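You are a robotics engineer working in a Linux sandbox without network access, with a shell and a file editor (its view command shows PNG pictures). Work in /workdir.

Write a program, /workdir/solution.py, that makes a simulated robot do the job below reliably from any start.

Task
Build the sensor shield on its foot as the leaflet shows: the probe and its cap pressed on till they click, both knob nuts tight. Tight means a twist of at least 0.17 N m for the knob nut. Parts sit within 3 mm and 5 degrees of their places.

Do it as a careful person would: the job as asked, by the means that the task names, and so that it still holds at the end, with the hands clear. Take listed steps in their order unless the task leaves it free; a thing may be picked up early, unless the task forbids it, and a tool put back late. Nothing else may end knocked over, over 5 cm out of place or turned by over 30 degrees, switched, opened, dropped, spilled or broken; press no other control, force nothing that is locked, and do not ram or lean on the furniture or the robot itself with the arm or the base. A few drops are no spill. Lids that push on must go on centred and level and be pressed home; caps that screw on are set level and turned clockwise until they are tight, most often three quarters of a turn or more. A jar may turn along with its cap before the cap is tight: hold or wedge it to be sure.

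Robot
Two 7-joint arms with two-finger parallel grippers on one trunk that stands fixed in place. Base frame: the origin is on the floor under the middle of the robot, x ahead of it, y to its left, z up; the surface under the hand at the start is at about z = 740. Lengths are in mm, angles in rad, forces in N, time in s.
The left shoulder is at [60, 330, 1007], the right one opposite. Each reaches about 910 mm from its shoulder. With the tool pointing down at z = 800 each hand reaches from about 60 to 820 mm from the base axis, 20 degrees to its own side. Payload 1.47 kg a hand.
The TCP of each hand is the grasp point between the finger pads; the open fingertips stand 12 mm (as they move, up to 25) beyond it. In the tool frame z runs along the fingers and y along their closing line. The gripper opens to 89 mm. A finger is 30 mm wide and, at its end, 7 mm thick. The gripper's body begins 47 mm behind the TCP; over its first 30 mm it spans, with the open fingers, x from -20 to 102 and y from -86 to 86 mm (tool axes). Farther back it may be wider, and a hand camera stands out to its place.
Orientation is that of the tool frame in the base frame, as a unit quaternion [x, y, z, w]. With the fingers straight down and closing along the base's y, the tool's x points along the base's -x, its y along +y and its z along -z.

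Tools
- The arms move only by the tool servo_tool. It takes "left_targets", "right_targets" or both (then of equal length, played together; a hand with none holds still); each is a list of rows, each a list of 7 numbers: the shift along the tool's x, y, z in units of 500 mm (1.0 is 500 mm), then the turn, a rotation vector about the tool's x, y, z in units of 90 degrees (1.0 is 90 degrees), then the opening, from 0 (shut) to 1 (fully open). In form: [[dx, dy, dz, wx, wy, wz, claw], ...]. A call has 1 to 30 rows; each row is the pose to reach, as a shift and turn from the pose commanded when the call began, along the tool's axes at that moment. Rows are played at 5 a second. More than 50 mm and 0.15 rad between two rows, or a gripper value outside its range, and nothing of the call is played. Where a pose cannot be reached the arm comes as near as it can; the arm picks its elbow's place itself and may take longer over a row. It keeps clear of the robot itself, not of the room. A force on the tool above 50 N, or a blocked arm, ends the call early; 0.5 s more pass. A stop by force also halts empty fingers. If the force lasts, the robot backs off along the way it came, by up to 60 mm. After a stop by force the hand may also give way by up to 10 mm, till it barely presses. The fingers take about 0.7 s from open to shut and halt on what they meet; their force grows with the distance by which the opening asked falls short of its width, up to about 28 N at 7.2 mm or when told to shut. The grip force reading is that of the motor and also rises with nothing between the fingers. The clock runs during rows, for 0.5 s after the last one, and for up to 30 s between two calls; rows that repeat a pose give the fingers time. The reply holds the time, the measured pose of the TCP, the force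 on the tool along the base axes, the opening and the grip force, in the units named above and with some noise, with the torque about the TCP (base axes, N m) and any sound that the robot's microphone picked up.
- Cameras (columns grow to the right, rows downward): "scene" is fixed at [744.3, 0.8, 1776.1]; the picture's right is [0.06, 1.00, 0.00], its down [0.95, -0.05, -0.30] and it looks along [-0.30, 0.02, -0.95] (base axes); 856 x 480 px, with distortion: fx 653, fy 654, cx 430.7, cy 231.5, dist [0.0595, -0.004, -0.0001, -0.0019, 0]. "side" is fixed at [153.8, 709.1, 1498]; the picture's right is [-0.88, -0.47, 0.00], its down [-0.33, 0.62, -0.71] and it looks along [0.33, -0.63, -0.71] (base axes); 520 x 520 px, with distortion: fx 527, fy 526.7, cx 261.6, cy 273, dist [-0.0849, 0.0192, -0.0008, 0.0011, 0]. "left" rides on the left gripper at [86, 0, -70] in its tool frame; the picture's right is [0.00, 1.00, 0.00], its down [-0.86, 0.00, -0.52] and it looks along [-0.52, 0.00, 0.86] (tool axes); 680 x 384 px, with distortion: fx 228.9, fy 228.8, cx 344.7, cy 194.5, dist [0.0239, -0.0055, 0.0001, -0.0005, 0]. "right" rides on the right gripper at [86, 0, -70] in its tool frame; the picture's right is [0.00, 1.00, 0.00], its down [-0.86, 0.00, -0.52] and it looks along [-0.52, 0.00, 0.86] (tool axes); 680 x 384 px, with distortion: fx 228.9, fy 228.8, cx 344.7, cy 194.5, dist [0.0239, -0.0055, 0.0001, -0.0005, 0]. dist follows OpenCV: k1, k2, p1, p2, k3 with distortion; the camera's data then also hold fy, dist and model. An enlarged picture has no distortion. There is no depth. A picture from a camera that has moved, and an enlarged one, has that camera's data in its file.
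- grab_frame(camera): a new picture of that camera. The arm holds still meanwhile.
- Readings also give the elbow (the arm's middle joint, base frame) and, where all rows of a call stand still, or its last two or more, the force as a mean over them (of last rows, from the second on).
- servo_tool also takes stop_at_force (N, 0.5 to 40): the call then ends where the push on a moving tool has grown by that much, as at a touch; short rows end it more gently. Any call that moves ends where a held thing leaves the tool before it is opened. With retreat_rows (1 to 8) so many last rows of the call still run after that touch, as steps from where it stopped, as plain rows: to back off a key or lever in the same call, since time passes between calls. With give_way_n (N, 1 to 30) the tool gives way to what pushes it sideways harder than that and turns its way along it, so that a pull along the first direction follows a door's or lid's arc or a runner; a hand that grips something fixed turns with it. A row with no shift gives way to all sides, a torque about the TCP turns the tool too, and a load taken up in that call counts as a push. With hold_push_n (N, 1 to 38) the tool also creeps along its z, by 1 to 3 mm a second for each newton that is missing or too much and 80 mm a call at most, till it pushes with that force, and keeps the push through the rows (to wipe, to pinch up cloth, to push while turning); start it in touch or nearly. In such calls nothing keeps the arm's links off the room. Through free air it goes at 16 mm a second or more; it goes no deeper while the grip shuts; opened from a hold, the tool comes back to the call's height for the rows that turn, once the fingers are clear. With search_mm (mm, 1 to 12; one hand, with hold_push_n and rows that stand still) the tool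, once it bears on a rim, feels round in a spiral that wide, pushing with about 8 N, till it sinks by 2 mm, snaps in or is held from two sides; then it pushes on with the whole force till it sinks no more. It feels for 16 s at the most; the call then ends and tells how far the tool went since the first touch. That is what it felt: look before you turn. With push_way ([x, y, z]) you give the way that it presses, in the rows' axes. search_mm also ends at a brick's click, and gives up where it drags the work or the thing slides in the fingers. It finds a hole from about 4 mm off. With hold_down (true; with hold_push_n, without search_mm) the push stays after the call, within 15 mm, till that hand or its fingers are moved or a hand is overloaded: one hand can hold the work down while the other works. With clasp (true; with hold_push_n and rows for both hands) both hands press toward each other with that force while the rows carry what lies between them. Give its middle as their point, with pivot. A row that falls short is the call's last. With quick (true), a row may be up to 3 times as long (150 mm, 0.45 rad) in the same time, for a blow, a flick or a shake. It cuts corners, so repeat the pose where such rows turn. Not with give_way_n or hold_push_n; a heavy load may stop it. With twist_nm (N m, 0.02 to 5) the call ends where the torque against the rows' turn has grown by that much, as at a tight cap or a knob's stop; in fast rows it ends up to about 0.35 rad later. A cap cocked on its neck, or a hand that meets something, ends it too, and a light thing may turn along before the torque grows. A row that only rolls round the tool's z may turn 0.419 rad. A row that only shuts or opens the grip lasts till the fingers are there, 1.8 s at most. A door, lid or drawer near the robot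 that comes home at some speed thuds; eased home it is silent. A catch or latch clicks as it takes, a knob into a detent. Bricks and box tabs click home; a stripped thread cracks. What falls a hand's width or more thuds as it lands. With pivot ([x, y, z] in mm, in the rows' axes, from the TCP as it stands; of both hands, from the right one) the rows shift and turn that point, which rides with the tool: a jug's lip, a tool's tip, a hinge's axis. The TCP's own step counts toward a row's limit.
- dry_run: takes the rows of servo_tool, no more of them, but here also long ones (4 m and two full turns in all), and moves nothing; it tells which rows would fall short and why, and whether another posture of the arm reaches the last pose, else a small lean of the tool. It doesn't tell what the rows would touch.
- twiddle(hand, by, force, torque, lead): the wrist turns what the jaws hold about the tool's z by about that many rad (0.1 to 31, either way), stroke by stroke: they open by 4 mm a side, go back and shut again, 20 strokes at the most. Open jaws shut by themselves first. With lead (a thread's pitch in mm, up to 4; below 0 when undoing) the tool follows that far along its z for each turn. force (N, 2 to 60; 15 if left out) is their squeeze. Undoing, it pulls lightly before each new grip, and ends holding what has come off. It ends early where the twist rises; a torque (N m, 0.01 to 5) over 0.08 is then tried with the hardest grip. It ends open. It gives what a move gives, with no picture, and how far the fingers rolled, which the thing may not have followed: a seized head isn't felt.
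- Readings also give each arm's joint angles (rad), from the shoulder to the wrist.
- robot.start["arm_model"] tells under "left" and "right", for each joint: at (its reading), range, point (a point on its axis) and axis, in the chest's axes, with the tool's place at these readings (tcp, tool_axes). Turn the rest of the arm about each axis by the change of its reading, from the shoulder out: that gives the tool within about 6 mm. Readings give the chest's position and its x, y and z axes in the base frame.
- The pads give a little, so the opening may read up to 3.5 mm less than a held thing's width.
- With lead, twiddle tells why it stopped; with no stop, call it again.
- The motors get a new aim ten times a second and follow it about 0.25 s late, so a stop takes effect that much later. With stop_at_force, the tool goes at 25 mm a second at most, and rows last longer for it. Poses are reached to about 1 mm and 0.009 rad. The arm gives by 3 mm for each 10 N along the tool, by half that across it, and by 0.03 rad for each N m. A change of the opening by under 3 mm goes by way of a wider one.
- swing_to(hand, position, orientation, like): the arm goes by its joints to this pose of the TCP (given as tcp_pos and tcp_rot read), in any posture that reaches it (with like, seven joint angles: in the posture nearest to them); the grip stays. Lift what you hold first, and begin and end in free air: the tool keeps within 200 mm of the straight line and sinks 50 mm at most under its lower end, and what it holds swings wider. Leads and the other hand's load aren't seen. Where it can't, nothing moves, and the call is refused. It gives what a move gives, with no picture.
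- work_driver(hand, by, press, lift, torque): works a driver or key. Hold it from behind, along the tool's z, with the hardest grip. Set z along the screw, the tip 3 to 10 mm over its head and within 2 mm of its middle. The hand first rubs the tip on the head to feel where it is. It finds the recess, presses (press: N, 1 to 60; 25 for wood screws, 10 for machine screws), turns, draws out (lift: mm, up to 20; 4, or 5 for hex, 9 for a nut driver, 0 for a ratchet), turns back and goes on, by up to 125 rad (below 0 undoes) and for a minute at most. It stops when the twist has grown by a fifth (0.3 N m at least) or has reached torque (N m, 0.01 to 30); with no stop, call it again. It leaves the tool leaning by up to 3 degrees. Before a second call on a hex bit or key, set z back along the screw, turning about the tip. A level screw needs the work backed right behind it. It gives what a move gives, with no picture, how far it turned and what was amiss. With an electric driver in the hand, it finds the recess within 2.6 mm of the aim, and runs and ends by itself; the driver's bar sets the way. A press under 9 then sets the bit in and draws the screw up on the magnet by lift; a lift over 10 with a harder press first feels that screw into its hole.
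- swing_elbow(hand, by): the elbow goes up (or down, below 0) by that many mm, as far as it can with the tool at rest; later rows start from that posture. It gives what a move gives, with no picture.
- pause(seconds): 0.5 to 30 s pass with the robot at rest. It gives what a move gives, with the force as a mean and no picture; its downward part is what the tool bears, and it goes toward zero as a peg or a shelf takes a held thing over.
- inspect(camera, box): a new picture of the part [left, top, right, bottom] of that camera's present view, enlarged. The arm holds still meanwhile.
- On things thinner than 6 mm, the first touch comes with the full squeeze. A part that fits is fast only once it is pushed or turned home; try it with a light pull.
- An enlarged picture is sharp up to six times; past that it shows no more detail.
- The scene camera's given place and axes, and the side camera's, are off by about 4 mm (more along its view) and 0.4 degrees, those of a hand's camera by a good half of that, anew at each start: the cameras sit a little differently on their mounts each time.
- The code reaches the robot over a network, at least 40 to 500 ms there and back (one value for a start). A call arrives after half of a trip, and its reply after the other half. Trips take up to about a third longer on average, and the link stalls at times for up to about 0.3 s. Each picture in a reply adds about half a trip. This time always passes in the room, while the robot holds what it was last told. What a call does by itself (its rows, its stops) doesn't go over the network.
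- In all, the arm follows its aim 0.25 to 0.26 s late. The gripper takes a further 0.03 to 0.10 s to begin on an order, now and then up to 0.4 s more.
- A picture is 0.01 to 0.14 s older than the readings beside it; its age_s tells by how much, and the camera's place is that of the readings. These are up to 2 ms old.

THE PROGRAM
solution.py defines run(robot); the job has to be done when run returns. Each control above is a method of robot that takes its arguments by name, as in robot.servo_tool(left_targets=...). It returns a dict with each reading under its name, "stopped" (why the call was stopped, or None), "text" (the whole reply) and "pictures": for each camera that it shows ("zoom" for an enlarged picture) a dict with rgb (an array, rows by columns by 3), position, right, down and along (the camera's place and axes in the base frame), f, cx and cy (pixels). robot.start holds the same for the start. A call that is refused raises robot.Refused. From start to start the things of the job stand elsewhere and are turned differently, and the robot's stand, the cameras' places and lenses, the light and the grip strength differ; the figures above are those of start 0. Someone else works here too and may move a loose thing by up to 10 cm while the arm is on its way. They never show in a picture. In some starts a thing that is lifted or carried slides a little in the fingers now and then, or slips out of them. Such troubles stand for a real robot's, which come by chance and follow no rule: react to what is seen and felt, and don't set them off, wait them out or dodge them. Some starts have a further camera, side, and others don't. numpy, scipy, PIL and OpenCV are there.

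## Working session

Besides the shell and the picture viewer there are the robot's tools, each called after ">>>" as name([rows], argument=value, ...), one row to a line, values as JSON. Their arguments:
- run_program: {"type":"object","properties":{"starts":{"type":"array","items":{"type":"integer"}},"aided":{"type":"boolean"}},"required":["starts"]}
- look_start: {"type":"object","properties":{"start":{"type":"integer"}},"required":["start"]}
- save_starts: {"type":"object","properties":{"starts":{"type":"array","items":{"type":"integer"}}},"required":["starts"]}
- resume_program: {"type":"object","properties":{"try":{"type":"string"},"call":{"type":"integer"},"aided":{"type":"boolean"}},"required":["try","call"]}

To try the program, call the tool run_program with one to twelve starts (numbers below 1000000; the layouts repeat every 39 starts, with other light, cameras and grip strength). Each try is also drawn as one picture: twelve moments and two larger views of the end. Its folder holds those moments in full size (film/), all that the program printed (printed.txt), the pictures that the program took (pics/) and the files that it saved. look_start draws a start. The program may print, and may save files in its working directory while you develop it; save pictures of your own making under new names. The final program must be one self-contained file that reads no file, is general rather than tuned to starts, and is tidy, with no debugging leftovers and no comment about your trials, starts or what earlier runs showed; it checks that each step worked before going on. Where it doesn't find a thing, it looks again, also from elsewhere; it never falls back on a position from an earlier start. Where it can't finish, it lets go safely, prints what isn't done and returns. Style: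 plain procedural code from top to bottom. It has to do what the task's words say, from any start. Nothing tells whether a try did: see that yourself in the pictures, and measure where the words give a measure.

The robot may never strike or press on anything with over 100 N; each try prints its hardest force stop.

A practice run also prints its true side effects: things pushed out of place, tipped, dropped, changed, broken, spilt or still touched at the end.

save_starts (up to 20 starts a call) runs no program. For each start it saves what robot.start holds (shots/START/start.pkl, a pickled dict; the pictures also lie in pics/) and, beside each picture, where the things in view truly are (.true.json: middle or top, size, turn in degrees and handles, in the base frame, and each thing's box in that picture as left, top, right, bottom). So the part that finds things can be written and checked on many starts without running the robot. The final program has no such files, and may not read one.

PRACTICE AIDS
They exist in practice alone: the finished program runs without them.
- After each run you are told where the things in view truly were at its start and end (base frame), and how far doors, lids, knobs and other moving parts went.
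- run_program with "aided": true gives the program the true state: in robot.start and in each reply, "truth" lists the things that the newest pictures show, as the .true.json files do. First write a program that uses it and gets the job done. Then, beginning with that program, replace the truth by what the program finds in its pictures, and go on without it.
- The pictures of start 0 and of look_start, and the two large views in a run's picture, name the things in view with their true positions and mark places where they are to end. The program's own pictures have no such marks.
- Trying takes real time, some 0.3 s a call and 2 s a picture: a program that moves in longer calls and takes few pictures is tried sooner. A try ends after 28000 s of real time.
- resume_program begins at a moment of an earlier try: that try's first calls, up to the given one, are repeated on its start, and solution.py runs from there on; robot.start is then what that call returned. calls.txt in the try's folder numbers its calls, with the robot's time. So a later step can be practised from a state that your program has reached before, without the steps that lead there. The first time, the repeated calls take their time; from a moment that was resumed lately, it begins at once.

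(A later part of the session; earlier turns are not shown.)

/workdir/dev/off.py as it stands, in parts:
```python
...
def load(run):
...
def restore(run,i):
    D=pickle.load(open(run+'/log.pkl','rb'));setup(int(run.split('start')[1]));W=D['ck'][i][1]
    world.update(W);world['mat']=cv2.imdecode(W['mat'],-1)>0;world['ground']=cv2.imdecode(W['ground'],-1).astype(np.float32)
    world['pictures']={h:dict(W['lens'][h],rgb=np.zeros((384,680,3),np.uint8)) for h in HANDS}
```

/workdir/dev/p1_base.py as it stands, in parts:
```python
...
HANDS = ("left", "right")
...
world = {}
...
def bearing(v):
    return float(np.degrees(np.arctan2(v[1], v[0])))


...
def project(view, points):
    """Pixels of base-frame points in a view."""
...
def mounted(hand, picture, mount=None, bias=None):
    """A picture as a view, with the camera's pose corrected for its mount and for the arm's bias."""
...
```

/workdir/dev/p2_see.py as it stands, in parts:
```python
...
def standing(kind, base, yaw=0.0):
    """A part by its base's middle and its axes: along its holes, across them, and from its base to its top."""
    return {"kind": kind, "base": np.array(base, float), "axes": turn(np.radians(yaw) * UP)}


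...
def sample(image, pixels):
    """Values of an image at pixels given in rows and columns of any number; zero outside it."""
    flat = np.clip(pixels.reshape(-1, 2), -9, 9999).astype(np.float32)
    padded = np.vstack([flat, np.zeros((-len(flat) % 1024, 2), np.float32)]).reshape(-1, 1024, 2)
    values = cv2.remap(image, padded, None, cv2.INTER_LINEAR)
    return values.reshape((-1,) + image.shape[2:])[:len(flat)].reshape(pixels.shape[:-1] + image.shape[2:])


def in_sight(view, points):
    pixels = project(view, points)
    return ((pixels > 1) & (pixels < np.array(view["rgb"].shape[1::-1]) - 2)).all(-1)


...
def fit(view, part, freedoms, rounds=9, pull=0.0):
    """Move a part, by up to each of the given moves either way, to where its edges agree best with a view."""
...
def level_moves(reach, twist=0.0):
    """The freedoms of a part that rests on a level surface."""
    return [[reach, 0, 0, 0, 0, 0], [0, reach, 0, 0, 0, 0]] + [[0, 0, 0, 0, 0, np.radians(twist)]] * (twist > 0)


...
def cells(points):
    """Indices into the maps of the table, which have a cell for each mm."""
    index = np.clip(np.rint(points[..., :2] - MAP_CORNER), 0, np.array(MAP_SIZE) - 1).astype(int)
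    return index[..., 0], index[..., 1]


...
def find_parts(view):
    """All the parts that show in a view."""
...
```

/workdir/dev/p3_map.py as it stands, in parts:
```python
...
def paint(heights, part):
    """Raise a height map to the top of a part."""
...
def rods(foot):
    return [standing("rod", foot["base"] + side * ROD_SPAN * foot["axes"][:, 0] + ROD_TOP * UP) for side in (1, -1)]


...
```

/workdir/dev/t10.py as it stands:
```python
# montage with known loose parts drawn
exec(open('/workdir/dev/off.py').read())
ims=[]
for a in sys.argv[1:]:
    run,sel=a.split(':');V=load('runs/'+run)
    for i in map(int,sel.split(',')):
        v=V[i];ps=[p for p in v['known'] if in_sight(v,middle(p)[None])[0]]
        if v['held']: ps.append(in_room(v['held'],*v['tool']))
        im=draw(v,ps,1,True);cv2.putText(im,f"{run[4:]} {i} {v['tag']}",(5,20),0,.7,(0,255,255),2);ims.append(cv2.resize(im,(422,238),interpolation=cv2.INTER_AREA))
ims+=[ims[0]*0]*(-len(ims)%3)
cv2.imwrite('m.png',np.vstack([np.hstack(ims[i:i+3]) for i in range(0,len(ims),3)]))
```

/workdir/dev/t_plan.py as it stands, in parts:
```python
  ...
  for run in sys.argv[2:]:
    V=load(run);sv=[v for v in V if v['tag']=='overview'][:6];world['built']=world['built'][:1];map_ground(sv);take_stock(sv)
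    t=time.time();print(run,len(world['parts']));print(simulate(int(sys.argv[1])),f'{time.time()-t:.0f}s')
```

```bash
cd /workdir; python - <<'E'
import re,glob,numpy as np
np.set_printoptions(precision=2,suppress=True)
for s in (5,7,8,9,12,13,15,20,22,23,25):
    L=open(f'runs/019_start{s}/o.txt').read().split('\n')
    i0=[i for i,l in enumerate(L) if l.startswith('line_up') and ' cap' in l][0]
    M=[];snap=None;side=[]
    for l in L[i0:]:
        if 'POP EXP' in l or l.startswith('sits'): break
        m=re.match(r'yielding .* F (\[.*?\]) T (\[.*?\]) \[(.*)\]',l)
        if m:
            F=np.array(eval(m[1]));T=np.array(eval(m[2]));z=float(m[3].split()[2]);M.append((np.linalg.norm((T+np.cross([0,0,(z-770)/1000],F))[:2]),np.hypot(*F[:2]),F[2]))
        if 'snap' in l: snap=M[-1][2] if M else -1
    for l in L[i0:]:
        m=re.match(r'  side \d+ (\[.*?\]) (\[.*?\]) \[(.*)\]',l)
        if m:
            F=np.array(eval(m[1]));T=np.array(eval(m[2]));z=float(m[3].split()[2]);side.append(f"{np.linalg.norm((T+np.cross([0,0,(z-770)/1000],F))[:2]):.2f}/{np.hypot(*F[:2]):.1f}")
    print(s,len(M),'max M,Flat,Fz',np.array(M).max(0),'snap after',snap,' '.join(side[-4:]),[l for l in L if 'RESNAP' in l], [l.split('way')[1][:60] for l in L if l.startswith('line_up')][-1])
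E
grep -v "^yielding\|^settle" runs/019_start19/o.txt | cut -c1-250 | head -40; head -8 runs/019_start13/o.txt | cut -c1-250; grep -h "^route\|swing\|TROUBLE" runs/019_*/o.txt | cut -c1-220 | head -40
```

```text
5 10 max M,Flat,Fz [ 0.08  2.8  11.2 ] snap after 9.8  []  [270   0   0  10] -> press yaw -120 tilt 0 cost 1.1
7 10 max M,Flat,Fz [ 0.17  3.83 10.3 ] snap after -1  []  [255   0   0  10] -> press yaw -120 tilt 0 cost 1.2
8 9 max M,Flat,Fz [ 0.11  2.48 10.8 ] snap after 8.4  []  [315   0   0  10] -> press yaw -105 tilt 0 cost 1.3
9 8 max M,Flat,Fz [ 0.17  4.21 10.  ] snap after 8.7  []  [255   0   0  10] -> press yaw -135 tilt 0 cost 1.4
12 9 max M,Flat,Fz [0.1  2.59 9.7 ] snap after 9.5 0.19/4.5 0.23/5.3 0.21/4.6 0.06/4.3 ['NO RESNAP']  [270   0   0  10] -> press yaw -135 tilt 0 cost 1.2
13 7 max M,Flat,Fz [ 0.13  3.34 10.3 ] snap after 8.0 0.09/0.5 0.12/1.2 0.18/3.7 0.04/3.8 ['NO RESNAP']  [165   0   0  10] -> press yaw 105 tilt 0 cost 1.5
15 11 max M,Flat,Fz [0.14 3.35 9.3 ] snap after 9.3 0.16/5.3 0.24/7.3 0.28/7.4 0.07/7.4 ['NO RESNAP']  [300   0   0  10] -> press yaw -75 tilt 0 cost 1.0
20 10 max M,Flat,Fz [0.13 2.69 9.8 ] snap after 8.7 0.17/5.6 0.25/8.7 0.20/8.3 0.03/6.5 ['NO RESNAP']  [ 0  0  0 10] -> press yaw -60 tilt 0 cost 1.2
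22 9 max M,Flat,Fz [0.19 4.08 9.9 ] snap after 9.3  []  [195   0   0  10] -> press yaw 120 tilt 0 cost 1.5
23 11 max M,Flat,Fz [ 0.12  3.25 10.  ] snap after 8.1 0.26/7.1 0.22/6.6 0.30/7.5 0.11/7.3 ['NO RESNAP']  [240  10   0  10] -> press yaw -120 tilt 10 cost 1.7
25 8 max M,Flat,Fz [0.07 3.35 9.8 ] snap after 9.8  []  [240   0   0  10] -> press yaw -135 tilt 0 cost 1.1
calibrate t72 c31 v11 left 6 mount [-2.08 -1.42 -0.86  2.27 -0.66  4.3 ] foot [430.67 120.91 751.12] 90.07
calibrate t99 c46 v17 right 6 mount [-0.32  0.91 -1.    2.49 -0.06  2.83] foot [429.4  120.24 750.3 ] 90.11
take_stock t99 c46 v17 19: cap [528.8 126.9 765. ] 0.53 | nut [258.9 -59.4 760. ] 0.53 | nut [ 588.3 -186.1  749. ] 0.53 | probeL180 [226.8  73.9 748. ] 0.29 | ring [485.7 435.9 763. ] 0.48 | ring [336.1 436.2 763. ] 0.46 | ring [485.1 286.3 763. ] 0
get_bearings t99 c46 v17 checkpoint 0 built 1 real 437
look_closely t133 c49 v18 probeL180 [226.8  73.9 748. ] 0.29 -> probeL180 [226.7  74.2 748. ] 0.41 n19
line_up t133 c49 v18 right probeL180 [226.7  74.2 748. ] 0.41 way [360. -10. -16.  10.] -> press yaw -165 tilt 80 cost 7.2
seen_in_hand t154 c58 v19  d [-0.2  0.1  0. ] rot [-0. -0. -0.] score 0.47 offset [0.65 0.68 1.13]
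pick_up t156 c59 v19 w 15.7 held [-23.6   0.1  26. ]
shift_foot t164 c62 v20  [-0.13 -0.37] 0.00 -> [430.54 120.54] 90.1
   > glide<put<do_step [174.5, 67] [410.8 119.3 817.8] F [0.8, 0.7, 0.4] T [0.03, -0.03, 0.0] w 0.0 row 2: the held thing left the tool {}
take_stock t240 c98 v34 18: cap [529.3 127.  765. ] 0.45 | nut [259.4 -59.3 760. ] 0.41 | nutL178 [ 588.4 -186.4  751.4] 0.42 | ring [486.1 435.6 763. ] 0.48 | ring [335.9 436.  763. ] 0.48 | ring [485.7 286.6 763. ] 0.41 | ring [299.7 279.4 763. ] 0
take_stock t302 c123 v47 18: cap [528.8 127.2 765. ] 0.49 | nut [259.1 -59.1 760. ] 0.44 | nut [ 587.8 -185.9  749. ] 0.53 | ring [485.9 285.6 763. ] 0.51 | ring [485.7 435.9 763. ] 0.47 | ring [335.8 436.1 763. ] 0.46 | ring [300.1 278.5 763. ] 0.49
take_stock t362 c147 v59 18: cap [529.1 126.9 765. ] 0.55 | nut [ 588.3 -186.   749. ] 0.45 | nut [258.9 -59.3 760. ] 0.59 | ring [485.8 435.7 763. ] 0.51 | ring [335.7 435.6 763. ] 0.49 | ring [299.1 279.2 763. ] 0.46 | ring [485.4 286.4 763. ] 0.46
 TROUBLE in line_up [362.0, 147] no probe is found that a hand can take
 TROUBLE in do_step [362.0, 147] no probe is found that a hand can take
real 707 sim [381.9, 150]
 TROUBLE in calibrate [72.2, 30] the left camera cannot make out the rods
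 TROUBLE in get_bearings [72.2, 30] the left camera cannot make out the rods
calibrate t150 c61 v23 left 6 mount [-2.09  0.53 -1.66  1.41 -0.65  6.42] foot [529.52  70.01 751.71] 89.83
calibrate t179 c76 v29 right 6 mount [ 0.21 -1.44  5.55 -0.85 -1.25 -1.92] foot [531.08  69.82 750.23] 89.87
take_stock t179 c76 v29 19: cap [ 330.9 -155.9  754. ] 0.46 | nut [355.2 -88.3 760. ] 0.47 | nut [621.   18.3 760. ] 0.46 | probe [438.9 -50.  774.5] 0.30 | ring [584.9 384.7 763. ] 0.44 | ring [434.5 384.8 763. ] 0.44 | ring [585.7 234.9 763. ] 0.42
get_bearings t179 c76 v29 checkpoint 0 built 1 real 519
look_closely t211 c78 v30 probe [438.9 -50.  774.5] 0.30 -> probe [438.9 -49.2 774.5] 0.49 n19
line_up t211 c78 v30 right probe [438.9 -49.2 774.5] 0.49 way [315   0   0  10] -> press yaw -75 tilt 0 cost 1.3
 TROUBLE in calibrate [72.2, 30] the left camera cannot make out the rods
 TROUBLE in get_bearings [72.2, 30] the left camera cannot make out the rods
 TROUBLE in line_up [362.0, 147] no probe is found that a hand can take
 TROUBLE in do_step [362.0, 147] no probe is found that a hand can take
route t414 c264 v33 right rise 0.0 fall 0.0 room 43 arch 0.00 may False from [ 0.61  0.55 -0.02  1.4   0.01  1.19  2.15] to [-0.79 -0.44 -0.    2.29 -0.    1.29 -1.57]
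route t178 c93 v24 right rise 0.0 fall 0.0 room 42 arch 0.00 may False from [ 0.67  0.91 -0.04  0.84  0.1   1.24 -0.42] to [ 0.78  0.45  0.01  1.6   0.05  0.92 -0.29]
route t198 c94 v24 right rise 0.0 fall 0.0 room 55 arch 0.00 may False from [ 0.91  0.13  0.03  2.14 -0.01  0.87 -0.11] to [ 0.88  0.38 -0.    1.55 -0.    1.21  0.1 ]
route t189 c92 v24 right rise 0.0 fall 0.0 room 33 arch 0.00 may False from [ 1.04  0.68 -0.01  1.13  0.01  1.33 -0.28] to [ 0.87  0.9  -0.    0.83 -0.    1.42 -0.18]
route t247 c120 v27 right rise 0.0 fall 0.0 room 44 arch 0.00 may False from [ 0.68  0.53  0.04  1.43 -0.02  1.19 -0.59] to [-0.79 -0.44 -0.    2.29  0.    1.29 -1.57]
```

```bash
cd /workdir; python dev/t10.py 019_start19:18,19,20,21,22,23 019_start13:6,7,8,9,10,11; grep -h -B3 "left the tool" runs/01[4-9]*/o.txt | cut -c1-170; awk '/line_up.*cap/{f=1} f' runs/019_start7/o.txt | grep -v "^settle" | sed 's/^yielding t[0-9]* c[0-9]* v[0-9]*/y/' | cut -c1-150 | head -24
```

```text
settle 1.0 [ 1.  2. -0.] [-0.7,-0.1,-0.3]
seen_in_hand t418 c279 v64  d [-0.2 -0.1 -0. ] rot [ 0.  0. -0.] score 0.63 offset [-0.87 -0.95  0.75]
pick_up t420 c280 v64 w 13.6 held [-8.1 -0.1 27.6]
   > swing<cross_over<travel [423.1, 282] [486.5 211.4 957.5] F [-0.5, -1.2, -0.1] T [0.01, -0.01, 0.02] w 0.3 stopped: the held thing left the tool {'heard': 'thud'}
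--
tighten t1382 c779 v139 None T [0.01, 0.04, -0.03] F [5.0, -0.1, 10.1] [622.47 -28.54 884.99]
   > swing<cross_over<travel [1388.0, 783] [552.8 -19.5 870.8] F [3.8, -7.8, 13.3] T [0.0, 0.19, -0.29] w 69.9 stopped: the force on the tool passed its limit at 56 N (th
 TROUBLE in come_over [1388.0, 783] the right hand did not get to [655.  36. 941.]
   > travel<look_at_rods<check_foot [1389.5, 784] [549.5 -20.5 926.2] F [-2.2, -5.4, 3.2] T [-0.11, 0.02, -0.04] w 29.5 row 2: the held thing left the tool {}
--
follow_rods t468 c319 v67 FAILED
follow_rods t469 c321 v68 FAILED
follow_rods t475 c323 v69 FAILED
   > swing<cross_over<travel [479.3, 324] [586.5  86.  993. ] F [0.2, -1.0, -0.1] T [0.03, -0.01, -0.01] w 0.1 stopped: the held thing left the tool {'heard': 'thud'}
--
seen_in_hand t154 c58 v19  d [-0.2  0.1  0. ] rot [-0. -0. -0.] score 0.47 offset [0.65 0.68 1.13]
pick_up t156 c59 v19 w 15.7 held [-23.6   0.1  26. ]
shift_foot t164 c62 v20  [-0.13 -0.37] 0.00 -> [430.54 120.54] 90.1
   > glide<put<do_step [174.5, 67] [410.8 119.3 817.8] F [0.8, 0.7, 0.4] T [0.03, -0.03, 0.0] w 0.0 row 2: the held thing left the tool {}
line_up t177 c85 v23 right cap [392.3 231.  765. ] 0.50 way [255   0   0  10] -> press yaw -120 tilt 0 cost 1.2
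seen_in_hand t184 c89 v24  d [ 0.1  0.1 -0. ] rot [-0. -0. -0.] score 0.53 offset [-0.61 -0.23  0.47]
pick_up t185 c90 v24 w 18.3 held [ 0.2  0.1 38.6]
route t189 c92 v24 right rise 0.0 fall 0.0 room 33 arch 0.00 may False from [ 1.04  0.68 -0.01  1.13  0.01  1.33 -0.28] to [ 0.87  0.9  -0.    0.83 -0
shift_foot t190 c94 v25  [-0.06  0.28] -0.09 -> [529.4  170.33] 89.9
seen_in_hand t192 c96 v26  d [ 0.  0. -0.] rot [-0. -0.  0.] score 0.54 offset [-1.   -0.31  0.54]
feel_down t206 c106 v26 True h 3.5 F [-2.5, -2.7, 4.5]
   > yielding<push_home<press_on [206.7, 107] [529.2 170.1 831.8] F [-0.5, -3.8, 0.8] T [-0.07, -0.01, 0.01] w 18.3  {'heard': 'snap'}
y -1.2 F [-0.5, -3.8, 0.8] T [-0.07, -0.01, 0.01] [529.2 170.1 831.8]
y -1.2 F [-1.5, -1.6, 3.6] T [-0.04, -0.01, 0.03] [529.1 170.1 831.8]
y -1.2 F [0.6, -0.3, 3.5] T [-0.02, -0.05, -0.02] [529.1 170.  831.7]
y -1.2 F [-0.2, -1.1, 4.4] T [0.02, -0.09, 0.01] [529.1 169.9 831.6]
y -1.2 F [0.5, 0.3, 6.2] T [0.04, -0.09, -0.01] [529.  169.8 831.6]
y -1.2 F [0.4, 1.0, 7.9] T [0.01, -0.03, 0.0] [528.9 169.7 831.5]
y -1.2 F [-1.0, -0.7, 8.7] T [-0.01, -0.04, 0.0] [528.9 169.7 831.5]
y -1.2 F [-1.7, -0.9, 10.3] T [0.03, -0.02, 0.0] [528.9 169.8 831.4]
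y 2.5 F [-0.8, -0.3, 8.3] T [0.06, -0.03, 0.02] [528.9 169.7 831.4]
y 2.5 F [1.2, 1.2, 3.0] T [0.1, -0.1, 0.02] [528.8 169.6 831.3]
push_home t218 c116 v26 True clicks 2 F [1.2, 1.2, 3.0] z [528.8  169.59 831.34]
press_on t218 c116 v26 off [-0.  -0.4 -1.2] F [1.2, 1.2, 3.0] w 18.3
sits_right t221 c119 v27 True
do_step t221 c119 v27 checkpoint 2 built 3 real 572

real 575 sim [228.5, 124]
```

View /workdir/m.png

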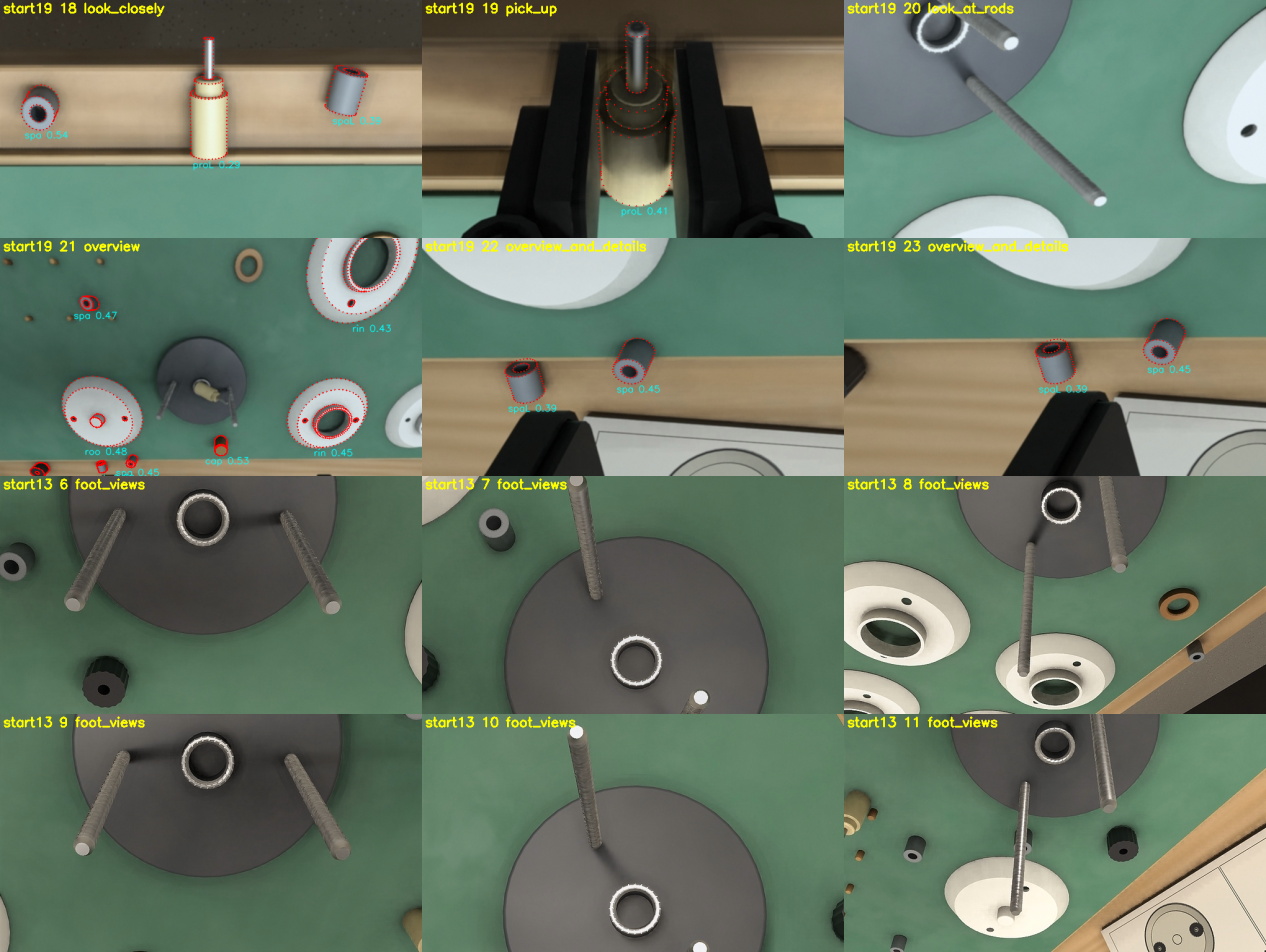

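```bash
cd /workdir; cat > dev/t13.py <<'E'
exec(open('/workdir/dev/off.py').read())
V=load('runs/019_start13')
for v in V[6:12]: print(v['built'][0]['base'],bearing(v['built'][0]['axes'][:,0]))
print(V[18]['built'][0]['base'],bearing(V[18]['built'][0]['axes'][:,0]))
for h in HANDS: world[h]['mount']=np.zeros(6);world[h]['bias']=np.zeros(3)
sv=[mounted(v['hand'],v['picture']) for v in V[:6]]
for v in sv: print(v['hand'],[(p['base'].round(1),round(p['rating'],2)) for p in find_parts(v) if p['kind']=='foot'])
feet = [(part, view) for view in sv for part in find_parts(view) if part["kind"] == "foot" and part["rating"] > 0.25]
base = max(feet, key=lambda found: found[0]["rating"])[0]["base"]
for yaw in range(0,180,5): print(yaw,np.array([fit(view, rod, level_moves(4), 2)["score"] for rod in rods(standing('foot',base,yaw)) for _, view in feet]))
E
python dev/t13.py | head -50; (python dev/t_plan.py 0 runs/019_start{8,9,12,13,15} > /tmp/a.txt 2>&1 &  python dev/t_plan.py 0 runs/019_start{19,20,22,23,25} > /tmp/b.txt 2>&1; wait; cat /tmp/a.txt /tmp/b.txt | cut -c1-200)
```

```text
[530.43  71.5  751.  ] 119.99999999999999
[530.43  71.5  751.  ] 119.99999999999999
[530.43  71.5  751.  ] 119.99999999999999
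[530.43  71.5  751.  ] 119.99999999999999
[530.43  71.5  751.  ] 119.99999999999999
[530.43  71.5  751.  ] 119.99999999999999
[531.17  71.14 751.  ] 89.99999999999999
right []
right []
left [(array([530.4,  71.5, 751. ]), 0.43)]
left [(array([530.6,  72. , 751. ]), 0.4)]
left []
left []
0 [0.1  0.   0.   0.06]
5 [0.1 0.  0.  0.1]
10 [0.1 0.  0.  0.1]
15 [0.15 0.   0.08 0.1 ]
20 [0.14 0.   0.04 0.1 ]
25 [0.15 0.   0.08 0.06]
30 [0.14 0.   0.08 0.06]
35 [0.15 0.   0.11 0.21]
40 [0.14 0.   0.11 0.21]
45 [0.13 0.   0.14 0.21]
50 [0.13 0.   0.14 0.35]
55 [0.14 0.   0.14 0.33]
60 [0.14 0.   0.15 0.46]
65 [0.13 0.   0.14 0.  ]
70 [0.13 0.   0.14 0.  ]
75 [0.13 0.   0.14 0.  ]
80 [0.13 0.   0.14 0.  ]
85 [0.41 0.   0.44 0.  ]
90 [0.39 0.   0.44 0.  ]
95 [0.4  0.   0.44 0.  ]
100 [0.16 0.   0.14 0.  ]
105 [0.16 0.   0.14 0.  ]
110 [0.11 0.   0.14 0.  ]
115 [0.12 0.   0.13 0.  ]
120 [0.13 0.55 0.14 0.  ]
125 [0.13 0.44 0.14 0.  ]
130 [0.13 0.28 0.13 0.  ]
135 [0.13 0.16 0.13 0.  ]
140 [0.13 0.16 0.16 0.  ]
145 [0.09 0.1  0.13 0.  ]
150 [0.08 0.1  0.13 0.  ]
155 [0.05 0.14 0.16 0.  ]
160 [0.05 0.14 0.16 0.  ]
165 [0.07 0.18 0.17 0.  ]
170 [0.09 0.18 0.16 0.  ]
175 [0.   0.17 0.11 0.  ]
runs/019_start8 19
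  a spacer of level 5: spacer [ 684. -275.] right way [165  20   0   5] bite 46 -> thread spacer [530. 108.] yaw -105 tilt 20 short 0 cost 6.5 2.1s
([('a spacer of level 5', ['spacer [ 435. -339.]'])], 0) 33s
runs/019_start9 20
([], 0) 35s
runs/019_start12 19
  a spacer of level 5: spacerL80 [ 378. -342.] left way [260. -10.   8.  10.] bite 35 -> rest spacerL60 [ 445. -180.] yaw -120 tilt -10 short 0 cost 4.0 10.8s
  a knob nut: nutL-124 [ 321. -368.] right way [ 56. -20. -16.  10.] bite 43 -> rest nut [ 450. -175.] yaw -0 tilt 70 short 3 cost 6.9 2.1s
([], 2) 39s
runs/019_start13 20
  a spacer of level 5: spacer [ 682. -294.] right way [150  45  -4  10] bite 17 -> rest spacer [ 490. -140.] yaw 150 tilt 45 short 0 cost 9.7 2.8s
  a knob nut: nut [621.  19.] right way [255  60   0  10] bite 17 -> rest nut [545. -85.] yaw -105 tilt 60 short 0 cost 9.2 2.0s
([], 2) 34s
runs/019_start15 19
([], 0) 41s
runs/019_start19 19
  the probe: probeL180 [227.  74.] right way [360. -10. -16.  10.] bite 53 -> press probe [431. 121.] yaw -165 tilt 80 short 0 cost 8.1 0.3s
  a spacer of level 5: spacerL0 [ 243. -120.] left way [ 0. 10. -8. 10.] bite 35 -> rest spacerL0 [ 395. -130.] yaw -0 tilt 10 short 0 cost 3.8 6.9s
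  a spacer of level 5: spacerL1 [584. -79.] left way [  1. -10.   4.  10.] bite 50 -> rest spacerL-0 [ 470. -160.] yaw 0 tilt -10 short 0 cost 2.7 5.5s
([], 2) 43s
runs/019_start20 20
([], 0) 31s
runs/019_start22 19
  a knob nut: nutL40 [ 737. -281.] right way [-50.   0.   0.  10.] bite 15 -> rest nutL30 [550. -80.] yaw -60 tilt 0 short 0 cost 7.1 17.2s
  a knob nut: nutL30 [550. -80.] right way [210. -20. -16.  10.] bite 43 -> rest nut [550. -80.] yaw -90 tilt 70 short 3 cost 6.6 2.1s
([], 2) 70s
runs/019_start23 19
  a knob nut: nutL-91 [ 488. -295.] right way [-91.  45.   6.  10.] bite 27 -> rest nut [405.  50.] yaw -30 tilt -45 short 3 cost 8.1 5.8s
([], 1) 52s
runs/019_start25 19
  a spacer of level 5: spacerL0 [239. -72.] right way [180.   0.   6.  10.] bite 72 -> thread spacer [429.  82.] yaw -90 tilt 90 short 14 cost 6.1 0.6s
  a knob nut: nutL132 [ 311. -307.] left way [132.  60.   2.   5.] bite 18 -> rest nut [ 410. -205.] yaw -120 tilt -30 short 1 cost 11.9 2.6s
([], 1) 41s
```

```bash
cd /workdir; grep -n "line_up.*\[ *58[89]\.\|look_closely.*\[ *58[89]\." runs/018_start37/o.txt | cut -c1-200; cat > dev/t14.py <<'E'
exec(open('/workdir/dev/off.py').read())
ims=[]
for a in sys.argv[1:]:
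    run,xy=a.split(':');xy=np.array(eval(xy),float);V=load('runs/'+run);restore('runs/'+run,0)
    sv=[v for v in V if v['tag']=='overview']
    P=np.r_[xy,750]
    v=min((v for v in sv if in_sight(v,P[None])[0]),key=lambda v:np.linalg.norm(project(v,P)-[v['cx'],v['cy']]))
    g=np.mgrid[-70:70:.44,-70:70:.44].transpose(1,2,0)[:315,:315];pts=np.dstack([xy[0]-g[...,0],xy[1]-g[...,1],np.full(g.shape[:2],748.)])
    im=sample(v['rgb'],project(v,pts))[...,::-1].copy()
    H=world['ground'].copy()
    for p in world['parts']+world['built']: paint(H,p)
    h=H[cells(pts)];hm=cv2.applyColorMap(np.clip((h-735)*2.6,0,255).astype(np.uint8),cv2.COLORMAP_TURBO)
    cv2.putText(im,a[4:],(3,14),0,.45,(0,255,255),1);ims.append(np.vstack([im,hm]))
ims+=[ims[0]*0]*(-len(ims)%4)
cv2.imwrite('m.png',np.vstack([np.hstack(ims[i:i+4]) for i in range(0,len(ims),4)]))
E
python dev/t14.py 018_start37:589,-238 019_start8:435,-339 018_start11:478,-440 019_start7:665,126 019_start7:517,-247 018_start24:641,-338 018_start6:289,-143 019_start13:682,-294
```

```text
52:look_closely t261 c136 v31 spacer [589.5  57.9 759. ] 0.50 -> spacer [589.9  58.3 759. ] 0.57 n16
53:line_up t261 c136 v31 left spacer [589.9  58.3 759. ] 0.57 way [45  0  0 10] -> thread yaw 60 tilt 0 cost 2.9
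256:look_closely t829 c562 v110 spacer [ 588.8 -237.9  748. ] 0.43 -> spacer [ 589.1 -237.8  748. ] 0.53 n4
257:line_up t829 c562 v110 left spacer [ 589.1 -237.8  748. ] 0.53 way [90 20  0 10] -> thread yaw 90 tilt 20 cost 4.3
```

View /workdir/m.png

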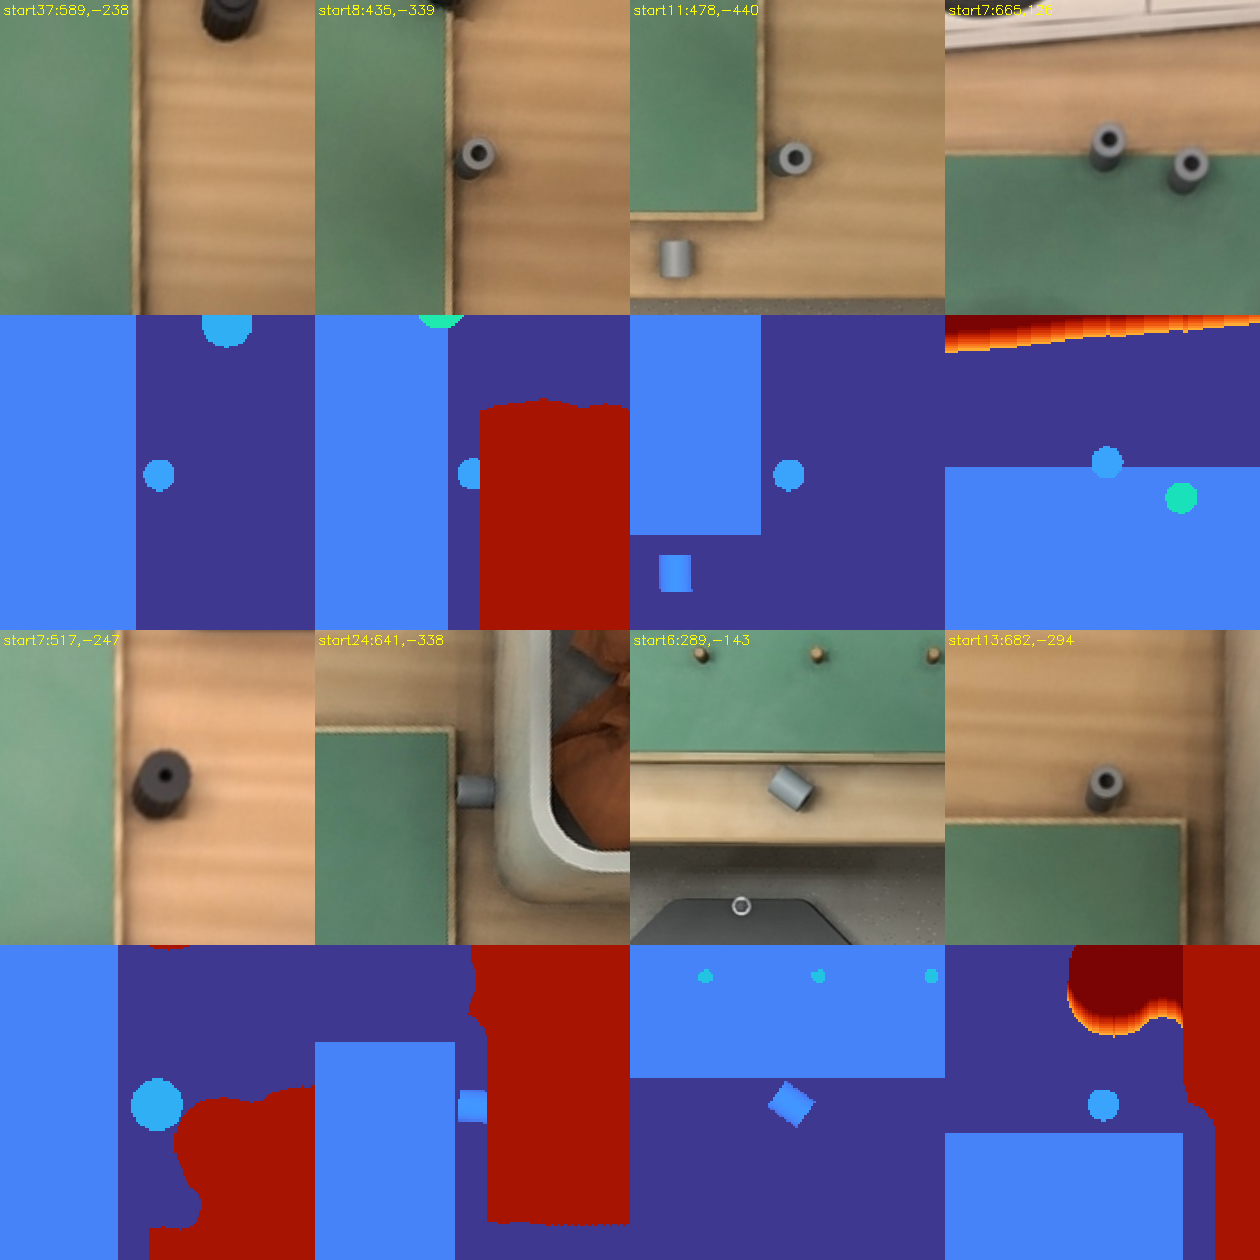

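```bash
cd /workdir; ls dev runs | head -100; wc -l dev/p[1-5]_*.py dev/dbg.py; cat dev/mk.sh
```

```text
dev:
bak018
col.py
dbg.py
ed.py
geo.py
lib0.py
lib1.py
m1.py
m2.py
m3.py
mk.sh
mont.py
off.py
p1_base.py
p2_see.py
p3_map.py
p4_plan.py
p5_work.py
res.py
t1.py
t10.py
t11.py
t12.py
t13.py
t14.py
t2.py
t3.py
t4.py
t5.py
t6.py
t7.py
t8.py
t9.py
t_cal.py
t_find.py
t_ik.py
t_plan.py
vm.py
x1.py
x2.py
x3.py
x4.py
x5.py
xh.py

runs:
003_start10
004_start0
005_start11
006_start10
007_start0
008_start0
009_start14
009_start19
009_start34
009_start6
010_start10
010_start14
010_start16
010_start17
010_start19
010_start21
010_start33
010_start34
010_start36
010_start37
010_start4
010_start6
011_start0
012_start17
013_start18
013_start21
013_start24
013_start37
014_start0
014_start18
014_start21
014_start37
015_start21
016_start1
016_start14
016_start2
016_start3
016_start37
016_start4
017_start1
017_start18
017_start2
017_start37
017_start5
017_start7
018_start1
018_start10
018_start11
018_start16
018_start17
018_start18
018_start2
018_start24
  259 dev/p1_base.py
  410 dev/p2_see.py
  325 dev/p3_map.py
  263 dev/p4_plan.py
  583 dev/p5_work.py
  110 dev/dbg.py
 1950 total
#!/bin/bash
cd /workdir; cat dev/p[0-9]_*.py dev/dbg.py "$@" > solution.py; python -c "import solution"
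```

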